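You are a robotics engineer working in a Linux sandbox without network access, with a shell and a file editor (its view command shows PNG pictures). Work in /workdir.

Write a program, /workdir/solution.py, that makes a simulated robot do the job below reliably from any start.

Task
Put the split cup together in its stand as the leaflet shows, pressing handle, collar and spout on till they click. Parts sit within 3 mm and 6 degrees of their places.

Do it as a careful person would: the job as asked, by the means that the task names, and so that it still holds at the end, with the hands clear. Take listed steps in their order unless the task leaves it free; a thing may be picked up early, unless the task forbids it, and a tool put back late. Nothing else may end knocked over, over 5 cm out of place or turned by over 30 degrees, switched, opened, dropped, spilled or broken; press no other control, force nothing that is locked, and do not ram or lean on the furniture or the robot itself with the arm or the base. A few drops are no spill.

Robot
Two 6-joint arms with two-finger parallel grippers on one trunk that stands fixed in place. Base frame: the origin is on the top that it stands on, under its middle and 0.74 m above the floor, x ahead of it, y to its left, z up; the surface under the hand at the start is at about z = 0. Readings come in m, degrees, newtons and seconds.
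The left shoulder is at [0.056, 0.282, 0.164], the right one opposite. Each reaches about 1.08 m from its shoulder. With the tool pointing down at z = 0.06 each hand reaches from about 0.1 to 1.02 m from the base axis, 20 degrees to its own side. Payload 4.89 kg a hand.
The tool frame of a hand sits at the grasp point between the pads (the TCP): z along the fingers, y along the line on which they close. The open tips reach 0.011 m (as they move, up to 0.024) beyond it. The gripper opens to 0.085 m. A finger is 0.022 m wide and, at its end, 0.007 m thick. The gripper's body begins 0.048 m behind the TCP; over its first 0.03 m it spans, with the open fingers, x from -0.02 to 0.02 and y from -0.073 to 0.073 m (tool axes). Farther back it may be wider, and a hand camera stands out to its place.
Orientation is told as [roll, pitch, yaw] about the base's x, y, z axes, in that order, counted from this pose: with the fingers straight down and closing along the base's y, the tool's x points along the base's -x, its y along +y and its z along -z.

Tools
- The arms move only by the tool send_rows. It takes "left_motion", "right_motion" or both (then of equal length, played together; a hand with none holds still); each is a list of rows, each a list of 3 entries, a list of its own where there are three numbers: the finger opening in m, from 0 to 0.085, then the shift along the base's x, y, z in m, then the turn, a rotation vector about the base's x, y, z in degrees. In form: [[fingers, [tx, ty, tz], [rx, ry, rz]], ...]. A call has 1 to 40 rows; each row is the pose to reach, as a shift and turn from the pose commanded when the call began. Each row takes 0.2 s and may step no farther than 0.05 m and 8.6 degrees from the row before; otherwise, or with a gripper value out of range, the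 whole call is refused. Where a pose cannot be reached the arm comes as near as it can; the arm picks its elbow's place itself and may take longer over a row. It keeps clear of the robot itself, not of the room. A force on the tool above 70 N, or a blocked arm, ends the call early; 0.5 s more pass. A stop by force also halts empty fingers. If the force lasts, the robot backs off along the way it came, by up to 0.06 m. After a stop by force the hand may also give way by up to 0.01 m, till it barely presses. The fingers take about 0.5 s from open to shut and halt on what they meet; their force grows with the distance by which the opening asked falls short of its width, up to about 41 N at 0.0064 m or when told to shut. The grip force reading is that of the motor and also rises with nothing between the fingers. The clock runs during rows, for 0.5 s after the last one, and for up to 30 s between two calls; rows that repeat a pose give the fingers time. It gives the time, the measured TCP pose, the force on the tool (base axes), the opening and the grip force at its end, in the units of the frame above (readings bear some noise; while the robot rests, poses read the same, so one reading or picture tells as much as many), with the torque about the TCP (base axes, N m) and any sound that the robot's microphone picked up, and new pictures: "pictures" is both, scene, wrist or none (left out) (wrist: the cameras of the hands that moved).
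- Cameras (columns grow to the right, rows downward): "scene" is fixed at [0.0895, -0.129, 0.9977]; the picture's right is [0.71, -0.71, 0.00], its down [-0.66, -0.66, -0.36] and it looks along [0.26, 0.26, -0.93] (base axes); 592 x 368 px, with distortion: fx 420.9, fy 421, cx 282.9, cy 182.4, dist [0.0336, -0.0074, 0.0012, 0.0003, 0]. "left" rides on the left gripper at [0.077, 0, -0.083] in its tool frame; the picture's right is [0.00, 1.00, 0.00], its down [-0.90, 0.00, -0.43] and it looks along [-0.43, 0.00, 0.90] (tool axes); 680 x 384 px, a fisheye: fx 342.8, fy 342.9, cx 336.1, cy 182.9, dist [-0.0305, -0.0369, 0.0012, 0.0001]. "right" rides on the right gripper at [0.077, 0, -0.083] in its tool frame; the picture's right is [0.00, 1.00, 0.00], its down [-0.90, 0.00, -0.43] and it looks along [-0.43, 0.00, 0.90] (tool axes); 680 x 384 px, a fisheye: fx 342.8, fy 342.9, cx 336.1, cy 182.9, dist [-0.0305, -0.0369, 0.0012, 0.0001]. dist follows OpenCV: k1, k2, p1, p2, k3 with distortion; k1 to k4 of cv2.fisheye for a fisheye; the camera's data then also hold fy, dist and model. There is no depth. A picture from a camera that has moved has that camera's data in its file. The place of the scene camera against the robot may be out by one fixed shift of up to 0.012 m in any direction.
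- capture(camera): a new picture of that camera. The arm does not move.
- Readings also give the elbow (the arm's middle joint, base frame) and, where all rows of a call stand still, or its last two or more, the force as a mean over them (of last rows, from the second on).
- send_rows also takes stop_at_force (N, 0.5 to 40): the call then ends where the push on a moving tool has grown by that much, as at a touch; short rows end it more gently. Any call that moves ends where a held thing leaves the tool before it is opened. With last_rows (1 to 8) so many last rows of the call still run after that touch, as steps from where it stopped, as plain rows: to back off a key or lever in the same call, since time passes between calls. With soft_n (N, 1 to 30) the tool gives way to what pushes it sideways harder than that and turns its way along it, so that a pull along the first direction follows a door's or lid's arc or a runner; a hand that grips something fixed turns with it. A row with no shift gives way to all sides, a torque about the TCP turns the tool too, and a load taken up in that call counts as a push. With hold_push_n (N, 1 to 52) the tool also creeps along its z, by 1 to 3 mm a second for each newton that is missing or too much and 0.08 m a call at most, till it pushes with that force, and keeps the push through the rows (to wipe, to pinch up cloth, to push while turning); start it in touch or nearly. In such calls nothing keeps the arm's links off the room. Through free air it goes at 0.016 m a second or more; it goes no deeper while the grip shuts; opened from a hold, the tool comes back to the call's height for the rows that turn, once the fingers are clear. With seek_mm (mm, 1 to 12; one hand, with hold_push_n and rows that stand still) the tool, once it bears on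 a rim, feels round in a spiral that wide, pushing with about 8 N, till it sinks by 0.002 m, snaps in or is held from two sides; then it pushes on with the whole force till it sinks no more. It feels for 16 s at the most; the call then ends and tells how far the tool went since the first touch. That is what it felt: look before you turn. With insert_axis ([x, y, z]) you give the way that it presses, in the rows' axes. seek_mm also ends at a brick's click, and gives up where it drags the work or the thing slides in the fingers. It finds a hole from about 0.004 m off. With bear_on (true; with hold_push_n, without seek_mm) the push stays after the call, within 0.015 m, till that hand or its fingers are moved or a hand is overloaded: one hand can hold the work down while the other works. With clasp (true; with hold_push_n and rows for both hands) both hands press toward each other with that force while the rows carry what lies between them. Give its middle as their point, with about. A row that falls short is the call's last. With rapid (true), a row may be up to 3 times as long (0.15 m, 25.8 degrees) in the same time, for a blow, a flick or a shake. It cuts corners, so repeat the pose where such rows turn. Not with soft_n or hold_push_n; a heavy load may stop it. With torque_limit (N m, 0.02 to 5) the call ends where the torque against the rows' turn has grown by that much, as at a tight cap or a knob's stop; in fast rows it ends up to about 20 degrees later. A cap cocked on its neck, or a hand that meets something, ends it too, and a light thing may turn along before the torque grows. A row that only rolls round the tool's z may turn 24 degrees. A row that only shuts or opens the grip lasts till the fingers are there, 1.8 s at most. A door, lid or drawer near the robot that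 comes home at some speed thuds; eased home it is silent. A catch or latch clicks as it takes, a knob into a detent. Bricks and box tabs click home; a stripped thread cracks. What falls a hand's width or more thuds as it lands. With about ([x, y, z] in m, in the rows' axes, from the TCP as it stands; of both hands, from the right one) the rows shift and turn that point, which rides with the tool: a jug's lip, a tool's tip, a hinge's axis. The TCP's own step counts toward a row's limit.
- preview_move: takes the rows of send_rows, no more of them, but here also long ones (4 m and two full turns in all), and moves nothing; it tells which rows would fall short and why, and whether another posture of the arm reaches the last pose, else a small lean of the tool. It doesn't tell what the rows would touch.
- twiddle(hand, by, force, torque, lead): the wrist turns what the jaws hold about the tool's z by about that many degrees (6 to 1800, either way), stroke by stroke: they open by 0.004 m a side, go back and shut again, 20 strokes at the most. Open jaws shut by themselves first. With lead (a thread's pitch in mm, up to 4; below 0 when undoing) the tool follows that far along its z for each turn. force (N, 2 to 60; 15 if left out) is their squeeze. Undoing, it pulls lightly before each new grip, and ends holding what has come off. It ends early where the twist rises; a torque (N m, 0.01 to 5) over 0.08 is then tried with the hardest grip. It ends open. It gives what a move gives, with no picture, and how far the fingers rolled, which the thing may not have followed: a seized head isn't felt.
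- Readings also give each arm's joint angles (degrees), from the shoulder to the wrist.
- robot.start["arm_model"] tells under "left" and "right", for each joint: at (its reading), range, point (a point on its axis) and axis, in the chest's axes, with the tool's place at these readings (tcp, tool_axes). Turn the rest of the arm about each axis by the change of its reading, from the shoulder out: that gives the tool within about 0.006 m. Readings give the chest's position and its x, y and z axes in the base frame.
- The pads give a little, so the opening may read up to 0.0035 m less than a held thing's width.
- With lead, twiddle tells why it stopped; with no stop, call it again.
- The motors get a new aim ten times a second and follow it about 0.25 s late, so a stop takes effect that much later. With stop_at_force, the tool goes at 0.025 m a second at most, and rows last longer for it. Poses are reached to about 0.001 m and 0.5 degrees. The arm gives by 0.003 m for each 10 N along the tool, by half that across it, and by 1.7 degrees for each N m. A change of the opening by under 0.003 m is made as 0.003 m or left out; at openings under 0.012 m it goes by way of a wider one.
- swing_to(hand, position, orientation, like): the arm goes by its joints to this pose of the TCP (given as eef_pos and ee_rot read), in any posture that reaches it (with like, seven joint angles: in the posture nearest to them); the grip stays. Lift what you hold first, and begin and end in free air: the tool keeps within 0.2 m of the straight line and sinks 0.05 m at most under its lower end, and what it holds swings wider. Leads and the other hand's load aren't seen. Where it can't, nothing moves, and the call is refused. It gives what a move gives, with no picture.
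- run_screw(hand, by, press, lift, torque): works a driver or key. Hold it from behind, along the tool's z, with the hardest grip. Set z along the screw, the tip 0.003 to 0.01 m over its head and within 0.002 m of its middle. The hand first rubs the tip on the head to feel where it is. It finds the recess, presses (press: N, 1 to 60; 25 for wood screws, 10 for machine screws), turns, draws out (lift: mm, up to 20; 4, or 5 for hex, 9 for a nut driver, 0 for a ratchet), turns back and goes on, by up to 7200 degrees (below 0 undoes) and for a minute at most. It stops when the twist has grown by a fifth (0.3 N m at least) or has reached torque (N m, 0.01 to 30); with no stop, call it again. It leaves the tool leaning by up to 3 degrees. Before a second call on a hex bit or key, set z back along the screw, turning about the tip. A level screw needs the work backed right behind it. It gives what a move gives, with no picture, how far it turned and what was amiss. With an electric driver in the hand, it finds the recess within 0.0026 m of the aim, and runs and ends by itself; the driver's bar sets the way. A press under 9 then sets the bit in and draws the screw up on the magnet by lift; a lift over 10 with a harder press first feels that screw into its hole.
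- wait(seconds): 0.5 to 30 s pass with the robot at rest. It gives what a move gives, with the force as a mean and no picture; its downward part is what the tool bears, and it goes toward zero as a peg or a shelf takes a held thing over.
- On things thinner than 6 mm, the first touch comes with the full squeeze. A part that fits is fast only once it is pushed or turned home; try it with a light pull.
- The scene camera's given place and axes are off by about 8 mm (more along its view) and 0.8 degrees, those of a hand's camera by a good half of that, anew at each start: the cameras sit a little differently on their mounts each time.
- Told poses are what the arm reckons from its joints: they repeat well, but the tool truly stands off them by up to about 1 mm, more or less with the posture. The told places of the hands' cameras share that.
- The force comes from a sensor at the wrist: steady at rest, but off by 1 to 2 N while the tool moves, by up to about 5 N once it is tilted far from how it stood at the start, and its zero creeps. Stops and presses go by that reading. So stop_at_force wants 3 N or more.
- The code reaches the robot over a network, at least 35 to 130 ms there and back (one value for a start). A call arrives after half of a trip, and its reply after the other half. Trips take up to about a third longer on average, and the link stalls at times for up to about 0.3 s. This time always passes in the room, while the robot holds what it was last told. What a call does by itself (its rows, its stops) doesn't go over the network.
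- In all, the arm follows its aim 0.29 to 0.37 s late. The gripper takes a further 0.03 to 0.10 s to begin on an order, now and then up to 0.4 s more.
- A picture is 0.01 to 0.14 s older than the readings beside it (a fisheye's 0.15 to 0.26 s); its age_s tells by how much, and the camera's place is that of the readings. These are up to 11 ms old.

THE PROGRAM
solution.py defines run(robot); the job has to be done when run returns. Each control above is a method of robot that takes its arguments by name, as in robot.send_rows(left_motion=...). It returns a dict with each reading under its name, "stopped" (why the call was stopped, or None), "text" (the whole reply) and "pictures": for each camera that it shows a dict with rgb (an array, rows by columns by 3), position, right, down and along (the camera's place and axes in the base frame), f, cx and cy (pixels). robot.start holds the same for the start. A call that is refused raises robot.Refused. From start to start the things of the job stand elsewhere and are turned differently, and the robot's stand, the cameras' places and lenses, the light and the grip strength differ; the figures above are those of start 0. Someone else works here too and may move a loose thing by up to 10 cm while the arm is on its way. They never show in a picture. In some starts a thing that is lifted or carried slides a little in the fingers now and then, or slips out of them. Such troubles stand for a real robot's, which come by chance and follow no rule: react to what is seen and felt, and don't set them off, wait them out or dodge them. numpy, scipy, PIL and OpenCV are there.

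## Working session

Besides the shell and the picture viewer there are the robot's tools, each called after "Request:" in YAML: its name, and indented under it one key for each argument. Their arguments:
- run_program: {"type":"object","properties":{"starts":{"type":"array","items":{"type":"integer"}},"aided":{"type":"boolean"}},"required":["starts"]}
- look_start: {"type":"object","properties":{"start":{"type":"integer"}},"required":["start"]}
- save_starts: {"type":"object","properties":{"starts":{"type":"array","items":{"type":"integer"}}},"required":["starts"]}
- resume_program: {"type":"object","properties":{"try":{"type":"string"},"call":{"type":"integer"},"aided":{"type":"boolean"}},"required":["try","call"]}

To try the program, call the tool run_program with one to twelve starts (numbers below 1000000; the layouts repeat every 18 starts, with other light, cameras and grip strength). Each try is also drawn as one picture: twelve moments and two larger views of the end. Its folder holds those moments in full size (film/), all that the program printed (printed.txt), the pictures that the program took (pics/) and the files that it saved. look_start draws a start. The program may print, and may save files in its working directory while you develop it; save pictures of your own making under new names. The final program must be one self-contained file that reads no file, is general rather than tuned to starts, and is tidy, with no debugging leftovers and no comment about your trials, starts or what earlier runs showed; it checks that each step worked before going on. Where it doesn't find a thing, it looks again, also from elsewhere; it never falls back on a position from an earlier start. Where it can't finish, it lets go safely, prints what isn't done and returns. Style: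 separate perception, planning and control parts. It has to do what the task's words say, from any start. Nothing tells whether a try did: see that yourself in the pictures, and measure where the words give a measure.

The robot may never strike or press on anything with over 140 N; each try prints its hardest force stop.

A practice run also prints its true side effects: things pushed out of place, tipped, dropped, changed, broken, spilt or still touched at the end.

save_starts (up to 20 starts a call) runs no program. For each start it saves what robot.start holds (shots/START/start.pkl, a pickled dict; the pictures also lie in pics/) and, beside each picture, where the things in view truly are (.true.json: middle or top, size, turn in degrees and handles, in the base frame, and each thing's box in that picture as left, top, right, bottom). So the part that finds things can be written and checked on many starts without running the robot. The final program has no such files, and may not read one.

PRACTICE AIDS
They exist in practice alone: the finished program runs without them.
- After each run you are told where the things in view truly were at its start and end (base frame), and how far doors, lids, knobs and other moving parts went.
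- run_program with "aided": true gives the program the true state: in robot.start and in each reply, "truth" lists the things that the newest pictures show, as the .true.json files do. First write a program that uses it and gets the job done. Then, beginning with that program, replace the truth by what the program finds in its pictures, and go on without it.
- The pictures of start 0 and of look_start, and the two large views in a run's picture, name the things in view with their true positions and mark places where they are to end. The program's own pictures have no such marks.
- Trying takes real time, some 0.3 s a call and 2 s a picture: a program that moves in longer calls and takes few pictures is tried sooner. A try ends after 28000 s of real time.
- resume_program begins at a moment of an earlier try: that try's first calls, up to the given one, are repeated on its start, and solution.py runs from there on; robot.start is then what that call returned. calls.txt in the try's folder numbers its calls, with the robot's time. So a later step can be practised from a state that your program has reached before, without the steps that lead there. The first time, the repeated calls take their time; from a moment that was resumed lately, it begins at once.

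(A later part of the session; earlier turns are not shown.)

```bash
cd /workdir && cat src/60_planner.py
```

```text
# ======================================================================================
# Planning, part 3: postures, routes, grasps and viewpoints that keep clear of things
# ======================================================================================

STANDOFF, LIFT, HOVER, CRUISE = 50 * MM, 45 * MM, 6 * MM, 0.13
HORIZON, SLACK, MOST_LEAN, EASY_REACH = 15 * MM, 4 * MM, 65, 0.68


def backed_off(tool, distance=STANDOFF):
    return tool @ shift(z=-distance)


def raised(pose, height):
    return moved(pose, height * Z)


def lean_of(tool):
    return angle_between(tool[:3, 2], -Z)


def camera_pose(target, azimuth, slant, distance, offset=0):
    """A camera that sees the target along a line this far from the vertical, offset degrees toward the fingers."""
    level = turn(Z, azimuth)
    sight = (level @ turn(Y, -slant))[:3, :3] @ -Z
    axes = (level @ turn(Y, offset - slant))[:3, :3] @ np.column_stack([Y, X, -Z])
    return pose_of(target - distance * sight, axes)


def hand_bodies(tool, gap, load=None):
    """A gripper at this pose and what it holds, as bodies in the base frame."""
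    return [Body("gripper", tool, shape=gripper_shape(gap))] + ([Body(load.kind, tool @ load.pose)] if load else [])


def clearances(movers, bodies, horizon=HORIZON):
    """For each body, how far the movers are from it, if that is under the horizon."""
    least = np.full(len(bodies), horizon)
    for mover, (k, body) in itertools.product(movers, enumerate(bodies)):
        local, shape = inverse(body.pose) @ mover.pose, mover.shape
        if body.shape.clearance(carry(local, [shape.middle]), np.array([shape.radius]), horizon) < horizon:
            least[k] = body.shape.clearance(carry(local, shape.skin), np.zeros(len(shape.skin)), least[k])
    return least


def refuges_of(arm):
    """Postures in which an arm can wait: first in front of its shoulder, then higher and farther to its own side."""
    base, side = arm.points[0] * [1, 1, 0], np.sign(arm.points[0, 1])
    tools = [pose_of(base) @ turn(Z, side * swing) @ shift(0.36, -side * 0.135, height) @ turn(Y, 180)
             for swing in (0, 20, 50, 85) for height in (0.27, 0.42)]
    return [joints for joints in map(arm.solve, tools) if joints is not None]


@dataclass
class Handover:
    """The giver holds the part at this pose, and the other hand takes it with this grasp."""
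    pose: np.ndarray
    grasp: Grasp


class Planner:
    def __init__(self, driver, scene, cameras):
        self.driver, self.scene, self.cameras, self.arms = driver, scene, cameras, driver.arms
        self.refuges = {hand: refuges_of(arm) for hand, arm in self.arms.items()}
        self.spurned = Counter()

    # ---- postures ----

    def arms_gap(self, hand, joints, other_joints, close=False):
        """How much more than they need the two arms keep apart. If close, the grippers are left to a finer test."""
        arm, other = self.arms[hand], self.arms[OTHER[hand]]
        gaps = cdist(arm.balls(joints), other.balls(other_joints)) - arm.radii[:, None] - other.radii
        return gaps[~(close & (arm.link == 6)[:, None] & (other.link == 6))].min() - 12 * MM

    def link_gaps(self, hand, joints, bodies):
        """How far the links keep from each body, from each other and from where they have been blocked before."""
        arm = self.arms[hand]
        centres, links = arm.balls(joints), (arm.link > 0) & (arm.link < 6)
        gaps = [body.shape.clearance(carry(inverse(body.pose), centres[links]), arm.radii[links], SLACK)
                for body in bodies]
        gaps += [(np.abs(joints - blocked)[:3].max() - 3) * 5 * MM for blocked in self.driver.blocked_at[hand]]
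        return np.array([*gaps, arm.self_clearance(centres) + SLACK])

    def posture(self, hand, tool, gap, bodies, margin, near=None):
        """Joint angles that put the tool there with the margin all round the gripper, or None."""
        joints = self.arms[hand].solve(tool, near)
        if (joints is None or self.link_gaps(hand, joints, bodies).min() < SLACK
                or np.any(clearances(hand_bodies(tool, gap), bodies, 2 * margin) < margin)):
            return None
        return joints

    def can_make_way(self, hand, joints):
        """Whether the other arm has somewhere to wait while this one is in the posture."""
        other = OTHER[hand]
        return any(self.arms_gap(hand, joints, refuge) > SLACK
                   and self.link_gaps(other, refuge, self.scene.fixtures).min() > 0 for refuge in self.refuges[other])

    # ---- grasps ----

    def can_grasp(self, hand, grasp, pose, bodies, lift=LIFT):
        """Whether the hand can come to this grasp of a part so placed, and raise it or lower it there."""
        tool = pose @ grasp.pose
        joints = self.posture(hand, tool, grasp.opening, bodies, 1.2 * MM) if lean_of(tool) < MOST_LEAN else None
        return joints is not None and self.can_make_way(hand, joints) and all(
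            self.posture(hand, there, grasp.opening, bodies, 1.2 * MM, joints) is not None
            for there in (backed_off(tool), backed_off(tool, STANDOFF / 3), raised(tool, lift), raised(tool, lift / 3)))

    def awkwardness(self, hand, tool):
        """A cost for a leaning tool, a long reach and a wrist that is rolled far round."""
        to_base = (self.arms[hand].points[0] - tool[:3, 3]) * [1, 1, 0]
        roll = angle_between(tool[:3, 0], to_base)
        return (lean_of(tool) / 45) ** 2 + 3 * np.linalg.norm(to_base) + (roll / 180) ** 2

    def options(self, hands, grasps, poses):
        """Tuples of cost, hand, grasp and pose for holding a part at one of the poses, cheapest first."""
        def cost(hand, grasp, pose):
            return grasp.cost + self.spurned[hand, grasp] + self.awkwardness(hand, pose @ grasp.pose)

        ways = [(hand, grasp, pose) for hand, grasp, pose in itertools.product(hands, grasps, poses)
                if lean_of(pose @ grasp.pose) < MOST_LEAN]
        return sorted(((cost(*way), *way) for way in ways), key=lambda option: option[0])

    def can_fit(self, hand, grasp, step, seat, bodies):
        return self.can_grasp(hand, grasp, raised(seat, step.let_go), bodies, step.entry - step.let_go + 15 * MM)

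    def seats_for(self, hand, grasp, step, seats, pose):
        """Yields the seats to which the hand can bring the part from this pose with this grasp, best first."""
        options = sorted(self.options([hand], [grasp], seats), key=lambda o: o[0] + apart(o[3], pose)[1] / 120)
        return (seat for *_, seat in options if self.can_fit(hand, grasp, step, seat, self.scene.bodies()))

    def ways_to_pick(self, part, step, seats):
        """Yields pairs of hand and grasp: some that can fit the part, some that can pass it on, then any others."""
        bodies = self.scene.bodies(part)
        picks = self.options(HANDS, usable_grasps(part.kind), [part.pose])
        direct = sorted(((cost + onward + apart(part.pose, seat)[1] / 120, hand, grasp, seat)
                         for cost, hand, grasp, _ in picks
                         for onward, _, _, seat in self.options([hand], [grasp], seats)), key=lambda option: option[0])

        @functools.lru_cache(maxsize=None)
        def can_pick(hand, grasp):
            return self.can_grasp(hand, grasp, part.pose, bodies)

        def fitting(hands):
            return ((hand, grasp) for _, hand, grasp, seat in direct
                    if hand in hands and can_pick(hand, grasp) and self.can_fit(hand, grasp, step, seat, bodies))

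        def lifting(hands):
            return ((hand, grasp) for _, hand, grasp, _ in picks if hand in hands and can_pick(hand, grasp))

        def passing(hands):
            ways = itertools.islice(lifting(hands), 12)
            return (way for way in ways if next(self.handovers(*way, step, seats, bodies), None))

        near = {hand for hand, arm in self.arms.items() if np.hypot(*(part.middle - arm.points[0])[:2]) < EASY_REACH}
        for hands, ways in (*itertools.product((near, set(HANDS) - near), (fitting, passing)), (HANDS, lifting)):
            yield from itertools.islice(ways(hands), 3)

    def shifts_for(self, part):
        """Level shifts that slide a part on the table past all else, those that leave it most room first."""
        def gaps(way, height):
            slid = Body(part.kind, moved(part.pose, way + height * Z))
            return clearances([slid], self.scene.bodies(part), height)

        def room(way):
            reach = min(np.hypot(*(part.middle + way - arm.points[0])[:2]) for arm in self.arms.values())
            return gaps(way, 40 * MM).sum() - max(0.3 - reach, reach - 0.55, 0)

        least = gaps(np.zeros(3), 2 * MM) - 1.5 * MM
        ways = [length * radial(angle) for length in (0.08, 0.04) for angle in range(0, 360, 20)]
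        return sorted((way for way in ways if self.scene.inside(part.middle + way)
                       and all(np.all(gaps(way * k / 8, 2 * MM) > least) for k in range(1, 9))), key=room, reverse=True)

    def ways_to_drag(self, part):
        """For some pairs of hand and touch, the best shift by which they can drag a part that lies on the table."""
        bodies, ways = self.scene.bodies(part), {}
        shifts = self.shifts_for(part) if carry(part.pose, part.shape.corners)[:, 2].min() < 0.03 else []
        touches = ((hand, touch) for _, hand, touch, _ in self.options(HANDS, list(touches_of(part)), [part.pose])
                   if clear_of_part(part.kind, touch) and self.can_grasp(hand, touch, part.pose, bodies))
        for way, (hand, touch) in itertools.product(shifts, itertools.islice(touches, 15)):
            stages = (moved(part.pose, way * k / 3) for k in (3, 2, 1))
            if len(ways) < 4 and all(self.can_grasp(hand, touch, pose, bodies) for pose in stages):
                ways.setdefault((hand, touch), way)
        return ways

    def choose_press(self, part):
        """The nearest hand that can press on a fitted part, and how. None if there is none."""
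        def effort(hand, press):
            return np.divide(apart(self.driver.tool(hand), part.pose @ press.pose), (0.1, 100)).sum()

        options = sorted(itertools.product(HANDS, presses_of(part.kind)), key=lambda option: effort(*option))
        return next((option for option in options if self.can_grasp(*option, part.seat, self.scene.bodies(part))), None)

    def free_spots(self, kind, pose):
        """Poses in this attitude at which a part can be set down on the board clear of all else."""
        pose = raised(pose, BOARD_THICKNESS - carry(pose, SHAPES[kind].corners)[:, 2].min())
        for x, y in itertools.product((-0.15, 0.14, -0.22, 0.26), (-0.07, 0, 0.07)):
            place = carry(self.scene.stand.pose, (x, y, 0))
            spot = moved(pose, (place - carry(pose, SHAPES[kind].middle)) * [1, 1, 0])
            if clearances([Body(kind, raised(spot, HORIZON + MM))], self.scene.bodies()).min() >= HORIZON:
                yield spot

    def handovers(self, giver, hold, step, seats, bodies):
        """Yields ways for the other hand to take the part in mid-air with a grasp that can fit it."""
        taker = OTHER[giver]

        def coming_to(grasp):
            return [body for back in (0, 15 * MM) for body in hand_bodies(backed_off(grasp.pose, back), grasp.opening)]

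        def posture_at(hand, tool):
            joints = self.posture(hand, tool, WIDE, bodies, 20 * MM)
            return None if joints is None or self.arms[hand].solve(backed_off(tool), joints) is None else joints

        giving, tried = hand_bodies(hold.pose, hold.width) + coming_to(hold), set()
        for _, _, grasp, seat in self.options([taker], usable_grasps(step.kind), seats):
            if (grasp in tried or angle_between(grasp.pose[:3, 2], hold.pose[:3, 2]) < 55
                    or clearances(coming_to(grasp), giving).min() < SLACK
                    or not self.can_fit(taker, grasp, step, seat, bodies)):
                continue
            tried.add(grasp)
            for pose in self.meetings(giver, hold, grasp):
                postures = posture_at(giver, pose @ hold.pose), posture_at(taker, pose @ grasp.pose)
                if all(joints is not None for joints in postures) and self.arms_gap(giver, *postures, True) > SLACK:
                    yield Handover(pose, grasp)
                    break

    def meetings(self, giver, hold, grasp):
        """Poses of a part high over the board at which each hand comes to it from its own side."""
        ways = hold.pose[:3, 2], grasp.pose[:3, 2]
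        across = unit(ways[0] - ways[1])
        onward = ways[0] + ways[1] + 0.05 * np.cross(across, hold.pose[:3, 1])
        sideways = -np.sign(self.arms[giver].points[0, 1]) * Y
        axes = Rotation.align_vectors([sideways, -Z], [across, unit(onward)], weights=[np.inf, 1])[0].as_matrix()
        for pitch, roll, x, yaw in itertools.product((-20, -50, 10), (0, 20, -20), (0.36, 0.44), (0, 25, -25)):
            yield shift(x, 0, 0.23) @ turn(Z, yaw) @ turn(Y, pitch) @ turn(X, roll) @ pose_of(axes=axes)

    # ---- routes ----

    def climb(self, hand, joints, gap, load, height):
        """Yields postures that raise the tool till all that it carries is above the height, as far as it reaches."""
        arm = self.arms[hand]
        tool = arm.tool(joints)
        rise = height - min(carry(body.pose, body.shape.corners)[:, 2].min() for body in hand_bodies(tool, gap, load))
        for level in np.linspace(0, rise, int(rise / (15 * MM)) + 2)[1:] if rise > 0 else ():
            joints = arm.solve(raised(tool, level), joints)
            if joints is None:
                return
            yield joints

    @staticmethod
    def swing(postures):
        """Close-set postures on straight lines in joint space through these."""
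        path = []
        for a, b in zip(postures, postures[1:]):
            count = int(np.abs(b - a) @ [0.7, 0.7, 0.6, 0.3, 0.3, 0.15] / 1.5) + 1
            path += [a + (b - a) * (k + 1) / count for k in range(count)]
        return path

    def detours(self, hand, start, goal):
        """Yields lists of postures to pass through on the way, the plainest first."""
        arm, random = self.arms[hand], np.random.default_rng(0)
        behind = [arm.solve(backed_off(arm.tool(joints), 0.08), joints) for joints in (start, goal)]
        yield from ([], [joints for joints in behind if joints is not None], self.refuges[hand][:1])
        for _ in range(25):
            midway = start + random.uniform(0.2, 0.8, 6) * (goal - start)
            via = arm.solve(moved(arm.tool(midway), random.uniform((-0.15, -0.15, 0), (0.15, 0.15, 0.2))), midway)
            if via is not None:
                yield [via]

    def route(self, hand, goal, other_joints=None):
        """Tool poses on a clear way to the goal posture, over the top of things; None if there is none."""
        driver, arm, other = self.driver, self.arms[hand], OTHER[hand]
        start, other_joints = driver.joints(hand), driver.joints(other) if other_joints is None else other_joints
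        if np.abs(goal - start).max() < 0.3:
            return []
        load = self.scene.load(hand)
        gap = driver.gap(hand) if load else driver.opening[hand]
        other_hand = hand_bodies(self.arms[other].tool(other_joints), driver.gap(other), self.scene.load(other))
        bodies = self.scene.bodies() + other_hand

        def hand_room(joints):
            return clearances(hand_bodies(arm.tool(joints), gap, load), bodies)

        def arm_room(joints):
            return np.r_[self.link_gaps(hand, joints, bodies), self.arms_gap(hand, joints, other_joints, close=True)]

        def is_free(joints):
            return np.all(arm_room(joints) >= arm_margins) and np.all(hand_room(joints) >= hand_margins)

        if min(hand_room(goal).min(), arm_room(goal).min()) < 0:
            return None
        tightest = np.minimum(hand_room(start), hand_room(goal))
        hand_margins, arm_margins = np.minimum(0.7 * tightest, tightest - MM), np.minimum(arm_room(start) - MM, 0)
        distance, angle = apart(arm.tool(start), arm.tool(goal))
        heights = (0,) * int(distance < 0.04 and angle < 20) + (CRUISE, CRUISE + 0.04, CRUISE + 0.1)
        climbs = [[[joints, *itertools.takewhile(is_free, self.climb(hand, joints, gap, load, height))]
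                   for joints in (start, goal)] for height in heights]
        for via, (up, down) in itertools.product(self.detours(hand, start, goal), climbs):
            across = self.swing([up[-1], *via, down[-1]])
            if all(is_free(joints) for first in (4, 2, 0, 1, 3) for joints in across[first::5]):
                return [arm.tool(joints) for joints in up[1:] + across + down[-2::-1]]
        return None

    def trip(self, hand, goal, *later):
        """Pairs of hand and route that take the arm to the goal posture; None if there is no way.

        The other arm goes first, if it has to make way for that or for the later postures.
        """
        other, giving = OTHER[hand], self.scene.load(OTHER[hand]) is not None
        for waiting in [self.driver.joints(other)] + ([] if giving else self.refuges[other]):
            if all(self.arms_gap(hand, joints, waiting, close=giving) > 0 for joints in (goal, *later)):
                retreat = self.route(other, waiting)
                route = None if retreat is None else self.route(hand, goal, waiting)
                if route is not None:
                    return [(other, retreat), (hand, route)]
        return None

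    # ---- viewpoints ----

    def lookout(self, hand, target, azimuth, slant, distance, offset=0):
        """A clear posture for such a look at the target, or None."""
        tool = camera_pose(target, azimuth, slant, distance, offset) @ inverse(self.cameras[hand].pose)
        return self.posture(hand, tool, WIDE, self.scene.bodies(), 20 * MM)

    def bearings(self, target):
        """Pairs of hand and azimuth for a look at the target, the handiest first."""
        bases = {hand: arm.points[0] for hand, arm in self.arms.items()}
        return [(hand, heading(target - bases[hand]) + swing)
                for hand in sorted(HANDS, key=lambda hand: np.linalg.norm(target - bases[hand]))
                for swing in (30, -30, 60, -60, 0, 90, -90, 135, -135, 180)]

    def watching(self, hand, tools, gap, shape, pose):
        """Postures from which the hand sees a part that the other hand works on at these tool poses, best first."""
        worker, now = OTHER[hand], self.driver.joints(hand)
        working = [joints for joints in (self.arms[worker].solve(tool) for tool in tools) if joints is not None]
        points = carry(pose, shape.flesh[:60])
        target, first_eye = points.mean(0), (tools[0] @ self.cameras[worker].pose)[:3, 3]
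        placed = [(shape, pose), (gripper_shape(gap), tools[0])]
        placed += [(body.shape, body.pose) for body in self.scene.bodies()]

        def worth(joints):
            camera = self.arms[hand].tool(joints) @ self.cameras[hand].pose
            eye = camera[:3, 3]
            if angle_between(camera[:3, 2], target - eye) > 20:
                return -1
            seen = np.mean(cast(eye, unit(points - eye), placed)[3] == 0)
            crossing = abs(np.sin((heading(eye - target) - heading(first_eye - target)) * DEG))
            return (seen * (0.4 + 0.6 * min(crossing, 0.8)) * (0.25 / np.linalg.norm(eye - target)) ** 0.5
                    - np.abs(joints - now).sum() / 3000 + 0.1 * (joints is now))

        ahead = heading(target - self.arms[hand].points[0])
        options = [self.lookout(hand, target, ahead + swing, slant, distance, 6)
                   for swing in range(-100, 101, 20) for slant in (45, 60) for distance in (0.24, 0.3)]
        options = [joints for joints in options + [now] if joints is not None
                   and all(self.arms_gap(hand, joints, other) > SLACK for other in working)]
        return sorted(options, key=worth, reverse=True)
```

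```bash
cd /workdir && cat src/80_job.py
```

```text
# ======================================================================================
# The job
# ======================================================================================

NUDGES = [np.zeros(3)] + [reach * MM * radial(angle + 45 * ring) for ring, reach in enumerate((0.9, 1.6))
                          for angle in (90, 270, 0, 180)]
ATTEMPTS = 15


class Job:
    def __init__(self, robot):
        self.driver, self.scene = Driver(robot), Scene()
        self.cameras = {hand: Camera(robot.start["pictures"][hand], hand, self.driver.tool(hand)) for hand in HANDS}
        self.planner = Planner(self.driver, self.scene, self.cameras)
        self.to_do, self.unheard = list(LEAFLET), []
        self.grasp = self.taken_from = None
        self.just_fell, self.setbacks = False, 0

    # ---- getting about ----

    def park(self, *hands):
        """Takes those of the hands that are empty out of the way, as far as they can get there."""
        for hand in hands + hands[:-1]:
            if not self.scene.load(hand):
                with contextlib.suppress(Mishap):
                    self.driver.move(hand, self.planner.route(hand, self.planner.refuges[hand][0]) or [])

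    def travel(self, hand, *postures):
        """Takes the arm to the first posture, with the other arm out of the way of all of them."""
        legs = None if any(joints is None for joints in postures) else self.planner.trip(hand, *postures)
        if legs is None:
            raise NoWay(f"there is no clear way for the {hand} arm")
        for mover, route in legs:
            self.driver.move(mover, route)

    def travel_to(self, hand, *tools):
        self.travel(hand, *map(self.driver.arms[hand].solve, tools))

    # ---- looking ----

    def look(self, *hands, balance=False):
        pictures = self.driver.pictures(hands)
        tools, gaps = ({hand: read(hand) for hand in HANDS} for read in (self.driver.tool, self.driver.gap))
        for hand, rgb in zip(hands, pictures) if balance else ():
            self.cameras[hand].balance(rgb)
        return [View(self.cameras[hand], rgb, tools, gaps) for hand, rgb in zip(hands, pictures)]

    def open_wide(self, hand):
        if self.driver.opening[hand] < WIDE:
            self.driver.fingers(hand, WIDE)

    def look_from(self, hand, target, azimuth, slant, distance, **options):
        """A list with the picture from there, or an empty one if the hand can't get there."""
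        try:
            self.travel(hand, self.planner.lookout(hand, target, azimuth, slant, distance))
        except Mishap:
            return []
        self.open_wide(hand)
        return self.look(hand, **options)

    def look_over(self, place):
        """Pictures of a place from above and from two sides, about at right angles."""
        views, azimuths = [], []
        for slant, distance in ((0, 0.36), (35, 0.3), (35, 0.3)):
            for hand, azimuth in self.planner.bearings(place):
                if all(50 < abs(wrap(azimuth - earlier)) < 130 for earlier in azimuths):
                    seen = self.look_from(hand, place, azimuth, slant, distance)
                    if seen:
                        views, azimuths = views + seen, [azimuth] * (slant > 0)
                        break
        return views

    def watch(self, hand, tools, shape, pose):
        """Brings the hand's camera to where it sees a part that the other hand works on."""
        postures = self.planner.watching(hand, tools, self.driver.gap(OTHER[hand]), shape, pose)
        for joints in postures[3 * self.setbacks:] + postures[:3 * self.setbacks]:
            route = self.planner.route(hand, joints)
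            if route is not None:
                self.driver.move(hand, route)
                return self.open_wide(hand)

    def survey(self):
        """Finds the stand, calibrates both cameras on it, and finds the parts."""
        sides = ((1, "left"), (-1, "right"))
        for x, y in ((0.31, 0.22), (0.36, 0.08), (0.45, 0.3), (0.22, 0.1)):
            views = [view for side, hand in sides
                     for view in self.look_from(hand, np.array([x, side * y, 0]), 0, 0, 0.42, balance=True)]
            found = [search("stand", [view], [], self.scene.inside) for view in views]
            stand = max(filter(None, found), key=lambda body: body.support, default=None)
            if stand is not None:
                break
        else:
            raise Stuck("the stand is not to be seen")
        self.scene.anchor(stand)
        for side, hand in sides:
            for azimuth, slant, distance in ((90, 20, 0.3), (160, -5, 0.3), (45, 42, 0.27)):
                tries = (self.look_from(hand, stand.middle + side * 0.04 * Y, side * (swing - azimuth), slant, distance)
                         for swing in (0, -15, 15, -30, 30))
                views += next(filter(None, tries), [])
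            self.park(hand)
        calibrate(views, stand, self.scene.inside)
        self.scene.anchor(stand)
        for kind in KIT:
            self.scene.find(kind, views)

    def locate(self, step):
        """The loose part for this step. If one is missing, looks where it last was, then all over the table."""
        scene, spot = self.scene, self.scene.last_seen * [1, 1, 0]
        grid = carry(scene.stand.pose, [(x, y, 0) for y in (0, -0.2, 0.12) for x in (-0.22, 0.22, 0, -0.4, 0.4)])
        places = [spot, *sorted(grid, key=lambda place: np.linalg.norm(place - spot))]
        hints = [raised(self.seats(step)[0], height) for height in np.arange(0, step.entry + MM, 7 * MM)]
        while step.kind in scene.missing():
            if not places:
                raise Stuck(f"no {step.kind} is to be seen")
            self.park(*HANDS)
            scene.find(step.kind, self.look_over(places.pop(0)), mislaid=True, hints=hints)
        return [part for part in scene.loose if part.kind == step.kind][-1]

    # ---- taking hold ----

    def seats(self, step):
        return [self.scene.mate(step.mate).pose @ seat for seat in step.seats]

    def held_pose(self):
        return self.driver.tool(self.scene.held.hand) @ self.scene.held.pose

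    def close_on(self, part, hand, grasp):
        """Goes in from the standoff and grips the part."""
        driver, tool = self.driver, part.pose @ grasp.pose
        driver.move(hand, [backed_off(tool, 40 * MM), backed_off(tool, 28 * MM)], 10 * MM)
        met = driver.feel(hand, (tool - driver.aim[hand])[:3, 3], 8)
        if not met or apart(driver.tool(hand), tool)[0] < 2.5 * MM:
            driver.grip(hand)
            if driver.holds(hand) and -4.5 * MM < driver.gap(hand) - grasp.width < 3 * MM:
                return
            driver.fingers(hand, grasp.opening)
        driver.back_off(hand)
        raise Mishap(f"the fingers did not get hold of the {part.kind}")

    def reach_for(self, part, ways):
        """Takes a hand to the standoff of the first of these grasps that it can get to. A tried grasp is less liked."""
        for hand, grasp in ways:
            self.planner.spurned[hand, grasp] += 0.5
            self.driver.opening[hand] = grasp.opening
            with contextlib.suppress(NoWay):
                self.travel_to(hand, backed_off(part.pose @ grasp.pose), part.pose @ grasp.pose)
                return hand, grasp
        raise NoWay(f"there is no way to take the {part.kind}")

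    def approach(self, part, ways):
        """Reaches for a part at rest and makes sure of its pose from close by."""
        hand, grasp = self.reach_for(part, ways)
        if not self.scene.track(part, *self.look(hand)):
            raise Mishap(f"the {part.kind} is not seen where it was")
        return hand, grasp

    def drag(self, part):
        """Draws a part to a freer place, with the fingertips on top of it."""
        driver, ways = self.driver, self.planner.ways_to_drag(part)
        hand, touch = self.approach(part, ways)
        tool = part.pose @ touch.pose
        driver.move(hand, [backed_off(tool, 30 * MM), tool], 8 * MM)
        if driver.feel(hand, -10 * MM * Z, 4, 2 * MM):
            driver.wipe(hand, ways[hand, touch], 5)
            part.pose = moved(part.pose, ways[hand, touch])
        driver.back_off(hand)

    def pick(self, step, part):
        """Grips the part and lifts it. One that can't be taken as it lies is dragged out for the next attempt."""
        driver, scene = self.driver, self.scene
        try:
            hand, grasp = self.approach(part, self.planner.ways_to_pick(part, step, self.seats(step)))
            self.close_on(part, hand, grasp)
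        except NoWay:
            self.drag(part)
            raise Mishap(f"the {part.kind} had to be dragged clear first") from None
        finally:
            scene.forget(part, part.middle)
        self.planner.spurned.clear()
        scene.held, self.grasp, self.taken_from = Body(part.kind, inverse(grasp.pose), hand), grasp, part.pose
        driver.clicked, self.setbacks = False, 0
        if driver.feel(hand, LIFT * Z, 35):
            self.let_go()
            raise Mishap(f"the {part.kind} does not come free")

    def setback(self, trouble):
        """Ends this attempt. The next is watched from elsewhere; after three, the part is set down to be taken anew."""
        self.setbacks += 1
        if self.setbacks >= 3:
            self.set_down()
        raise Mishap(trouble)

    def gauge_held(self, mate=None, afresh=False):
        """Measures how the part lies in the fingers. If that is far from what was planned for, the plan is void."""
        scene, views = self.scene, self.look(*HANDS)
        held, before = scene.held, scene.held.pose
        if not self.driver.holds(held.hand):
            raise Mishap("the part slipped out of the fingers")
        if not (scene.gauge_held(views, mate, afresh) or not afresh and scene.gauge_held(views, mate, True)):
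            held.pose = before
            self.setback(f"the {held.kind} can't be made out in the hand")
        self.grasp = replace(self.grasp, pose=inverse(held.pose))
        if apart(before, held.pose)[1] > 10:
            raise Mishap(f"the {held.kind} lies otherwise in the fingers than was planned for")
        if mate and mate.support < 0.18:
            self.setback(f"the {mate.kind} is not seen in its place")

    def hand_over(self, step):
        """Passes the held part to the other hand, which takes it by where it can be fitted."""
        driver, scene = self.driver, self.scene
        giver, taker, kind = scene.held.hand, OTHER[scene.held.hand], scene.held.kind
        plans = self.planner.handovers(giver, self.grasp, step, self.seats(step), scene.bodies())
        for plan in itertools.islice(plans, 4):
            with contextlib.suppress(NoWay):
                self.travel_to(giver, plan.pose @ self.grasp.pose)
                self.reach_for(Body(kind, self.held_pose()), [(taker, plan.grasp)])
                break
        else:
            self.set_down(elsewhere=True)
            raise Mishap(f"there is no way to pass the {kind} to the other hand")
        self.gauge_held(afresh=True)
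        part = Body(kind, self.held_pose())
        scene.track(part, *self.look(taker))
        self.close_on(part, taker, plan.grasp)
        scene.held = Body(kind, inverse(plan.grasp.pose), taker)
        driver.fingers(giver, self.grasp.opening)
        self.grasp = plan.grasp
        driver.back_off(giver)
        self.park(giver)

    def let_go(self):
        """Opens the fingers and draws back."""
        held = self.scene.held
        self.scene.forget(held, carry(self.held_pose(), held.shape.middle))
        self.driver.fingers(held.hand, self.grasp.opening)
        self.driver.back_off(held.hand)

    def set_down(self, elsewhere=False):
        """Sets the held part down where it was taken from or on a free spot."""
        held, bodies = self.scene.held, self.scene.bodies()
        spots = [spot for pose in (self.taken_from, self.held_pose())
                 for spot in self.planner.free_spots(held.kind, pose)]
        for pose in [*spots, self.taken_from] if elsewhere else [self.taken_from, *spots]:
            if self.planner.can_grasp(held.hand, self.grasp, pose, bodies):
                with contextlib.suppress(NoWay):
                    self.travel_to(held.hand, raised(pose @ self.grasp.pose, LIFT), pose @ self.grasp.pose)
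                    break
        self.driver.feel(held.hand, -self.driver.tool(held.hand)[2, 3] * Z, 4)
        self.scene.fallen.add(held.kind)
        self.let_go()

    # ---- fitting ----

    def line_up(self, step, seat, nudge, afresh):
        """Brings the held part in line with its seat, just over what takes it. Returns the seat as now seen."""
        driver, held = self.driver, self.scene.held
        for _ in range(4):
            self.gauge_held(self.scene.mate(step.mate), afresh)
            pose, afresh = self.held_pose(), False
            seat = nearest_seat(step, self.seats(step), pose)
            distance, angle = apart(raised(seat, step.entry + HOVER), pose)
            if distance < 1.5 * MM and angle < 1:
                break
            approach = [raised(seat, step.entry + HOVER + rise) @ inverse(held.pose) for rise in (3 * MM, 0)]
            driver.move(held.hand, approach, 5 * MM)
        ready = raised(seat @ pose_of(nudge), step.entry + 3 * MM) @ inverse(held.pose)
        driver.trim(held.hand, ready, carry(inverse(ready), raised(seat, step.entry)[:3, 3]))
        return seat

    def lower(self, step, seat):
        """Feels the held part down, and round about where it catches. Returns whether it got in."""
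        driver, hand = self.driver, self.scene.held.hand

        def height():
            return off_seat(step, seat, self.held_pose())[0]

        if not driver.feel(hand, -min(10 * MM, height() - step.let_go) * Z, 6, 1.5 * MM):
            driver.feel(hand, -(height() - step.let_go + 2 * MM * (not step.let_go)) * Z, 6, 3 * MM)
        if not step.let_go and height() > step.deep_enough:
            driver.seek(hand)
        aside = off_seat(step, seat, self.held_pose())[1]
        return height() <= step.deep_enough and aside < 8 * MM and driver.holds(hand)

    def insert(self, step, seat):
        """Puts the held part into its seat, trying round about if it catches on the way in."""
        driver, held, hover = self.driver, self.scene.held, step.entry + HOVER
        over, inside = (raised(seat, height) @ inverse(held.pose) for height in (hover + 9 * MM, step.let_go))
        self.travel_to(held.hand, over, inside)
        self.watch(OTHER[held.hand], [over, inside, backed_off(over)], held.shape, raised(seat, hover))
        for k, nudge in enumerate(NUDGES):
            seat = self.line_up(step, seat, nudge, afresh=k == 0)
            if self.lower(step, seat):
                return
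            height = off_seat(step, seat, self.held_pose())[0]
            driver.move(held.hand, [raised(driver.aim[held.hand], hover - height)], 5 * MM)
        self.setback(f"the {held.kind} does not go in")

    def press(self, step, part, forces):
        """Pushes the part down with the fingertips, ever harder, till it clicks. Returns whether it is felt home.

        It is only pushed while it is felt at a height that it can have in its seat.
        """
        driver, choice = self.driver, self.planner.choose_press(part)
        if choice is None:
            return False
        hand, press = choice
        tool, home, driver.opening[hand] = part.pose @ press.pose, part.seat @ press.pose, press.opening

        def felt_under(highest):
            return met and -7 * MM < (driver.tool(hand) - home)[2, 3] < highest

        self.travel_to(hand, backed_off(tool, 30 * MM), tool)
        driver.move(hand, [backed_off(tool, 15 * MM)], 10 * MM)
        met = driver.feel(hand, (home - driver.aim[hand])[:3, 3] - 3 * MM * Z, 5, 2 * MM)
        for force in forces:
            if felt_under(step.let_go + 3.5 * MM) and not driver.clicked:
                driver.push(hand, force)
        is_home = felt_under(2 * MM)
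        driver.back_off(hand)
        return is_home

    def seen_home(self, step, part):
        """Looks, if need be from more sides, whether a part that was let go sits in its seat."""
        scene = self.scene
        found = scene.gauge_placed(part, self.look(*HANDS)) or scene.gauge_placed(part, self.look_over(part.middle))
        home = found is not None and is_in(step, [part.seat], found.pose, 2.5 * MM)
        part.pose = found.pose if home else part.pose
        return home

    def settle(self, step, part):
        """Sees to it that a part that lies in or over its seat goes right home: by ear, by sight or else by touch."""
        for _ in range(2):
            if step.clicks and not self.driver.clicked:
                self.press(step, part, (20, 35, 50))
        if not self.seen_home(step, part):
            if not (self.driver.clicked if step.clicks else self.press(step, part, (10,))):
                raise Mishap(f"the {step.kind} does not go home")
            part.pose = part.seat
        if step.clicks and not self.driver.clicked:
            self.unheard.append(step.kind)

    def bring_in(self, step):
        """Brings the held part into its seat, by way of the other hand if need be, and lets go. Returns its pose."""
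        scene = self.scene
        for _ in range(2):
            seats = self.planner.seats_for(scene.held.hand, self.grasp, step, self.seats(step), self.held_pose())
            for seat in itertools.islice(seats, 3):
                with contextlib.suppress(NoWay):
                    self.insert(step, seat)
                    pose = self.held_pose()
                    self.let_go()
                    return pose
            self.hand_over(step)
        raise Mishap(f"there is no way to bring the {step.kind} to its place")

    def fit_part(self, step):
        """Carries the step on from where it stands."""
        scene = self.scene
        if scene.held is None:
            part, just_fell, self.just_fell = self.locate(step), self.just_fell, False
            if is_in(step, self.seats(step), part.pose, step.deep_enough if just_fell else 2.5 * MM):
                scene.forget(part, part.middle)
            else:
                self.pick(step, part)
        pose = self.bring_in(step) if scene.held else part.pose
        seat = self.seats(step)[0]
        part = Body(step.kind, raised(seat, max(0, off_seat(step, seat, pose)[0])))
        part.seat = seat
        scene.fitted.append(part)
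        try:
            self.settle(step, part)
        except Mishap:
            scene.forget(part, part.middle)
            raise

    def take_stock(self):
        """After a mishap: notes a part that has fallen, and takes the empty hands out of the way."""
        held = self.scene.held
        self.driver.rest()
        if held and not self.driver.holds(held.hand):
            self.scene.forget(held, carry(self.held_pose(), held.shape.middle))
            self.scene.fallen.add(held.kind)
            self.just_fell = True
            self.driver.fingers(held.hand, self.grasp.opening)
        self.park(*HANDS)

    def work(self):
        self.survey()
        while self.to_do:
            for _ in range(ATTEMPTS):
                try:
                    self.fit_part(self.to_do[0])
                    break
                except Mishap as mishap:
                    print(f"Trying again, as {mishap}.")
                    self.take_stock()
            else:
                raise Stuck(f"the {self.to_do[0].kind} could not be fitted")
            self.to_do.pop(0)

    def finish(self):
        """Lets go safely and takes the hands clear."""
        with contextlib.suppress(Mishap):
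            self.take_stock()
            if self.scene.held:
                self.set_down()
        self.park(*HANDS)


def run(robot):
    job = Job(robot)
    try:
        job.work()
    except (Mishap, Stuck) as trouble:
        print(f"Stopped, as {trouble}.")
    except (ArithmeticError, LookupError, ValueError) as error:
        print(f"Stopped, as a calculation failed: {error!r}.")
    job.finish()
    if job.unheard:
        print("In place, but not heard to click: " + ", ".join(job.unheard))
    print("Not fitted: " + ", ".join(step.kind for step in job.to_do) if job.to_do else "The cup is put together.")
```

```bash
cd /workdir && cat src/70_control.py; cat dev/lib.py; cat dev/s.sh; ls runs/032_start157 runs/032_start157/film; cat runs/032_start157/printed.txt | head -30
```

```text
# ======================================================================================
# Control: turning poses into rows, and reading the robot
# ======================================================================================

class Mishap(Exception):
    """A move went wrong in a way that a new look and a new plan may mend."""


class NoWay(Mishap):
    """A move was not begun, as no clear way was found for it."""


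class Stuck(Exception):
    """The job can't be carried further."""


class Driver:
    """Sends the moves. It listens for a click, and keeps an estimate of each hand's commanded pose, its aim."""
    STEP, TURN = 35 * MM, 6.5

    def __init__(self, robot):
        self.robot, self.reading = robot, robot.start
        self.opening = {hand: min(self.gap(hand), WIDE) for hand in HANDS}
        self.aim = {hand: self.tool(hand) for hand in HANDS}
        self.gripping, self.clicked, self.blocked_at = set(), False, {hand: [] for hand in HANDS}
        chest = pose_of(robot.start["chest position"], np.transpose(robot.start["chest axes"]))
        self.arms = {hand: Arm(robot.start["arm_model"][hand], chest) for hand in HANDS}

    def tool(self, hand):
        axes = Rotation.from_euler("xyz", self.reading[hand + "_ee_rot"], degrees=True).as_matrix()
        return pose_of(self.reading[hand + "_eef_pos"], axes * [-1, 1, -1])

    def joints(self, hand):
        return np.array(self.reading[hand + "_joint angles"])[self.arms[hand].real]

    def gap(self, hand):
        return self.reading[hand + "_finger_gap"]

    def holds(self, hand):
        return hand in self.gripping and self.gap(hand) > 1.2 * MM

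    def note(self, reading):
        self.reading = reading
        heard = [line for line in reading["text"].splitlines() if line.startswith("heard")]
        self.clicked |= any("snap" in line or "click" in line for line in heard)

    def send(self, hand, poses, **options):
        """One call with a row for each pose. Returns why it was stopped, or None."""
        aim = self.aim[hand]
        rows = [[self.opening[hand], (pose[:3, 3] - aim[:3, 3]).tolist(),
                 Rotation.from_matrix(pose[:3, :3] @ aim[:3, :3].T).as_rotvec(degrees=True).tolist()] for pose in poses]
        try:
            self.note(self.robot.send_rows(**{hand + "_motion": rows}, **options))
        except self.robot.Refused as refusal:
            raise Mishap(f"a move was refused: {refusal}") from None
        distance, angle = apart(self.tool(hand), poses[-1])
        followed = not self.reading["stopped"] and distance < 2 * MM and angle < 1.5
        self.aim[hand] = between(poses[-1], self.tool(hand), 0.35 if followed else 1)
        return self.reading["stopped"]

    def rows_along(self, hand, path, step):
        """Poses for the rows of a move along the path, which starts and ends gently."""
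        path = [self.aim[hand], *path]
        legs = [max(np.divide(apart(a, b), (step, self.TURN))) + 1e-6 for a, b in zip(path, path[1:])]
        lengths = np.cumsum([0, *legs])
        count = int(lengths[-1]) + 3
        speeds = np.minimum(np.minimum(np.arange(1, count + 1), np.arange(count, 0, -1)), 2.5)
        speeds = np.r_[speeds[:count // 2], np.full(max(0, int(np.ceil(lengths[-1] - speeds.sum() / 2.5))), 2.5),
                       speeds[count // 2:]]
        marks = np.interp(np.cumsum(speeds) * lengths[-1] / speeds.sum(), lengths, np.arange(len(path)))
        return [between(path[int(m)], path[min(int(m) + 1, len(path) - 1)], m % 1) for m in marks]

    def follow(self, hand, path, step=STEP, **options):
        """Moves along the path in as few calls as the limits allow. Returns why it was stopped, or None."""
        rows = self.rows_along(hand, path, step)
        while rows:
            count = len(list(itertools.takewhile(lambda pose: apart(self.aim[hand], pose)[1] < 120, rows[:38])))
            stopped = self.send(hand, rows[:count] + 2 * [rows[count - 1]], **options)
            if hand in self.gripping and not self.holds(hand):
                raise Mishap("the part slipped out of the fingers")
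            if stopped:
                return stopped
            distance, angle = apart(self.tool(hand), rows[count - 1])
            if distance > 10 * MM or angle > 4:
                return "the arm fell short"
            rows = rows[count:]
        return None

    def move(self, hand, path, step=STEP):
        """Moves along a path that should be free. If it runs into something, it comes a little way back."""
        way = [self.aim[hand], *path]
        stopped = self.follow(hand, path, step) if path else None
        if stopped and "blocked" in stopped:
            self.blocked_at[hand].append(self.joints(hand))
            reached = int(np.argmin([np.divide(apart(pose, self.tool(hand)), (step, self.TURN)).sum() for pose in way]))
            self.follow(hand, way[max(reached - 4, 0):max(reached, 1)][::-1], 10 * MM)
        if stopped:
            raise Mishap(f"the {hand} arm did not get through ({stopped})")

    def back_off(self, hand, distance=STANDOFF):
        """Draws the empty hand back along its fingers; the robot may stop once as they come free."""
        goal = backed_off(self.aim[hand], distance)
        if self.follow(hand, [goal], 10 * MM):
            self.move(hand, [goal], 10 * MM)

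    def trim(self, hand, tool, point):
        """Creeps on till the point, which rides with the tool, reads as where this tool pose puts it."""
        self.move(hand, [tool], 4 * MM)
        for _ in range(4):
            error = carry(tool, point) - carry(self.tool(hand), point)
            if np.hypot(*error[:2]) < 0.25 * MM:
                return
            self.send(hand, 2 * [moved(self.aim[hand], 0.7 * error * [1, 1, 0])])

    def feel(self, hand, way, force, step=5 * MM):
        """Shifts the tool slowly by this vector. Returns whether it met something first."""
        stopped = self.follow(hand, [moved(self.aim[hand], way)], step, stop_at_force=force)
        if stopped and not any(word in stopped for word in ("force", "blocked")):
            raise Mishap(stopped)
        return bool(stopped)

    def fingers(self, hand, opening):
        self.opening[hand] = float(opening)
        self.gripping.discard(hand)
        self.send(hand, 3 * [self.aim[hand]])

    def grip(self, hand):
        self.fingers(hand, 0)
        self.gripping.add(hand)

    def push(self, hand, force):
        """Presses along the fingers with the force for a few seconds."""
        self.send(hand, 15 * [self.aim[hand]], hold_push_n=force)

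    def wipe(self, hand, way, force):
        """Shifts the tool slowly by this vector while it bears down with the force."""
        self.follow(hand, [moved(self.aim[hand], way)], 4 * MM, hold_push_n=force, insert_axis=[0, 0, -1])

    def seek(self, hand):
        """Feels round for the way down with what the hand holds."""
        self.send(hand, 3 * [self.aim[hand]], hold_push_n=8, seek_mm=3, insert_axis=[0, 0, -1])

    def rest(self):
        self.note(self.robot.wait(seconds=0.5))

    def pictures(self, hands):
        """Lets the arms come to rest, then takes these hands' pictures."""
        self.rest()
        return [np.asarray(self.robot.capture(camera=hand)["pictures"][hand]["rgb"]) for hand in hands]
import glob, json, os, pickle, re
_src=''.join(open(f).read() for f in sorted(glob.glob('/workdir/src/[0-8]*.py')))
exec(compile(_src,'sol','exec'))
np.set_printoptions(precision=4,suppress=True,linewidth=170)
def pic(path):
    c=json.load(open(path.replace('.png','.json'))); c['rgb']=cv2.imread(path)[:,:,::-1].copy(); return c
_a=np.radians(25.5)
CAM=pose_of([0.077,0,-0.083],np.column_stack([[0,1,0],[-np.cos(_a),0,-np.sin(_a)],[-np.sin(_a),0,np.cos(_a)]]))
def rawview(run,n,mount,side='left',gap=0.085):
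    p=pic(glob.glob(f'/workdir/runs/{run:03d}_*/pics/{n:03d}_{side}.png')[0])
    told=pose_of(p['position'],np.column_stack([p[k] for k in('right','down','along')]))
    v=View(p,side,mount,{side:told@inverse(CAM)},{side:gap}); v.name=f'{run}/{n}'; return v
def overlay(view,traces,scale=3,pad=25,crop=True,gain=1.0,extra=()):
    im=np.clip(view.rgb[:,:,::-1]*gain,0,255).astype(np.uint8); im=cv2.resize(im,None,fx=scale,fy=scale,interpolation=cv2.INTER_CUBIC); P=[]
    def dot(p,c): cv2.circle(im,tuple(np.round((p+0.5)*scale-0.5).astype(int).tolist()),1,c,-1)
    for e in traces:
        if e.view is not view: continue
        px=view.camera.pixels(e.local()); m=e.misfit(); P.append(px)
        for p,mm,w in zip(px,m,e.weight): dot(p,(0,255,0) if abs(mm)<0.6 and w>0.12 else (0,220,255) if abs(mm)<1.1 and w>0.12 else (0,0,255))
    for pts in extra:
        for p in view.pixels(pts): dot(p,(255,0,255))
    if crop and P:
        P=np.vstack(P); a=np.maximum((P.min(0)-pad)*scale,0).astype(int); b=((P.max(0)+pad)*scale).astype(int); im=im[a[1]:b[1],a[0]:b[0]].copy()
    cv2.putText(im,getattr(view,'name',''),(3,14),0,0.5,(255,255,0),1)
    return im
def show(ims,width=1800,out='/workdir/dev/sheet.png'):
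    rows=[[]]
    for i in ims:
        if rows[-1] and sum(j.shape[1]+3 for j in rows[-1])+i.shape[1]>width: rows.append([])
        rows[-1].append(i)
    R=[]
    for r in rows:
        H=max(i.shape[0] for i in r); R.append(np.hstack([cv2.copyMakeBorder(i,0,H-i.shape[0]+3,0,3,cv2.BORDER_CONSTANT) for i in r]))
    W=max(r.shape[1] for r in R); cv2.imwrite(out,np.vstack([cv2.copyMakeBorder(r,0,0,0,W-r.shape[1],cv2.BORDER_CONSTANT) for r in R]))
def fmt(p):
    return f"[{p[0,3]*1e3:.2f} {p[1,3]*1e3:.2f} {p[2,3]*1e3:.2f}] rpy {np.round(Rotation.from_matrix(p[:3,:3]).as_euler('xyz',degrees=True),2)}"
def fit_dims(make,dims,views,body,bodies,others=(),rounds=3,sig=2.0):
    """make(dims dict)->Shape. Joint fit of dims and free poses by finite differences."""
    from scipy.optimize import least_squares
    keys=list(dims); d0=np.array([dims[k] for k in keys],float); d=d0.copy()
    for it in range(rounds):
        body.shape=make(dict(zip(keys,d)))
        tr=fit(views,bodies,others,FINE if it==0 else SETTLED)
        if it==0: tr=fit(views,bodies,others,(4,))
        base=body.shape; J=[]
        mine=[e for e in tr if e.body is body]
        r0=np.concatenate([e.misfit() for e in mine]); w=np.concatenate([e.weight for e in mine])
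        for k in range(len(keys)):
            dd=d.copy(); dd[k]+=1e-4; s=make(dict(zip(keys,dd)))
            if s.points.shape!=base.points.shape or np.abs(s.points-base.points).max()>1e-5:
                dd[k]-=2e-4; s=make(dict(zip(keys,dd)))
            body.shape=s; J.append((np.concatenate([e.misfit() for e in mine])-r0)/(dd[k]-d[k]))
        body.shape=base; p0=body.pose.copy()
        for k in range(6):
            t=np.zeros(6); t[k]=1e-6; body.pose=p0@twist_pose(t); J.append((np.concatenate([e.misfit() for e in mine])-r0)/1e-6)
        body.pose=p0; J=np.array(J).T
        st=block_diag(np.eye(len(keys))/sig**2,body.stiffness); off=np.r_[d-d0,pose_twist(inverse(body.prior)@body.pose)]; x=np.zeros(J.shape[1])
        for tol in (2,1.2,0.8,0.8):
            ww=w/(1+((r0+J@x)/tol)**2)**2; N=J.T@(J*ww[:,None])+st; x=np.linalg.solve(N,-J.T@(ww*r0)-st@off)
        d=d+x[:len(keys)]; body.pose=p0@twist_pose(x[len(keys):])
    body.shape=make(dict(zip(keys,d))); tr=fit(views,bodies,others,(2,2)); sd=np.sqrt(np.diag(np.linalg.inv(N)))
    print(body.kind,fmt(body.pose),'support %.2f'%body.support); print('  ',', '.join(f'{k}={v:.2f}({s:.2f})' for k,v,s in zip(keys,d,sd)))
    return tr
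def Tool(r,s): return pose_of(r[s+'_eef_pos'],Rotation.from_euler('xyz',r[s+'_ee_rot'],degrees=True).as_matrix()@np.diag([-1,1,-1]))
def logviews(d):
    log=dict(pickle.load(open(d+'/log.pkl','rb'))); st=log['start']; V={}
    cams={s:Camera(st['pictures'][s],s,Tool(st,s)) for s in('left','right')}
    if 'over1' in log: cams['left'].balance(log['over1']['pictures']['left']['rgb']); cams['right'].balance(log['over2']['pictures']['right']['rgb'])
    for k,r in log.items():
        for s,p in r['pictures'].items():
            if s=='scene': continue
            v=View(cams[s],p['rgb'],{h:Tool(r,h) for h in cams},{h:r[h+'_finger_gap'] for h in cams}); v.name=k+s[0]; V[v.name]=v
    return log,cams,V
TRUE={'cup':'split cup','handle':'cup handle','collar':'cup collar','spout':'cup spout','lid':'dust lid','stand':'cup stand'}
def truth_err(b,T):
    c=[t for t in T if t['name']==TRUE.get(b.kind,b.kind)]
    if not c: return 'no truth'
    t=min(c,key=lambda t:np.linalg.norm(t['centre']-b.middle)); e=(b.middle-t['centre'])/MM
    return '%5.1f %5.1f %5.1f yaw %6.1f tilt %4.1f/%d'%(*e,wrap(heading(b.pose[:3,0])-t['yaw']),angle_between(b.pose[:3,2],Z),t['tilt'])
def load(d):
    """returns rec, cams, views by number"""
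    rec=pickle.load(open(d+'/rec.pkl','rb')); st=rec[0][1]
    cams={s:Camera(st['pictures'][s],s,Tool(st,s)) for s in('left','right')}
    last=[r[1] for r in rec if 'mounts' in r[1]]; V={}
    for k,r in rec:
        if k=='view' and not np.any(cams[r['hand']].gain!=1): cams[r['hand']].balance(cv2.imdecode(r['jpg'],1))
    if last:
        for h in cams: cams[h].pose=last[-1]['mounts'][h]; cams[h].gain=last[-1]['gains'][h]
    for k,r in rec:
        if k=='view':
            v=View(cams[r['hand']],cv2.imdecode(r['jpg'],1),r['tools'],r['gaps']); v.name='v%d%s'%(r['n'],r['hand'][0]); v.n=r['n']; v.truth=r['truth']; V[r['n']]=v
    return rec,cams,V
def scene_at(r):
    sc=Scene(); sc.anchor(Body(*r['stand'])); sc.loose=[Body(*b) for b in r['loose']]; sc.fitted=[Body(*b) for b in r['fitted']]; sc.held=r['held'] and Body(*r['held']); return sc
def plain(v,scale=1.0): return overlay(v,[],scale,crop=False)
def job_at(d,r,rec=None):
    rec=rec or pickle.load(open(d+'/rec.pkl','rb'))
    class R: start=rec[0][1]
    J=Job(R); sc=scene_at(r); J.scene=J.planner.scene=sc; J.cup=next((b for b in sc.fitted if b.kind=='cup'),None)
    for h in J.cameras: J.cameras[h].pose=r['mounts'][h]
    return J
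#!/bin/bash
# short digest of a run
for d in "$@"; do echo "== $d"; grep -E "MISHAP|LOWER.*False|HANDOVER|Traceback|TRACK.*False|HELD.*False|PLACED.*False|left the tool|HEARD|heard: [^s]|blocked|reach|above" $d/log.txt | cut -c1-${W:-200}; done
runs/032_start157:
calls.txt
film
film.png
pics
printed.txt
solution.py

runs/032_start157/film:
00_0s.png
01_25s.png
02_48s.png
03_112s.png
04_150s.png
05_195s.png
06_230s.png
07_293s.png
08_369s.png
09_462s.png
10_576s.png
11_711s.png
Trying again, as the handle lies otherwise in the fingers than was planned for.
The cup is put together.
```

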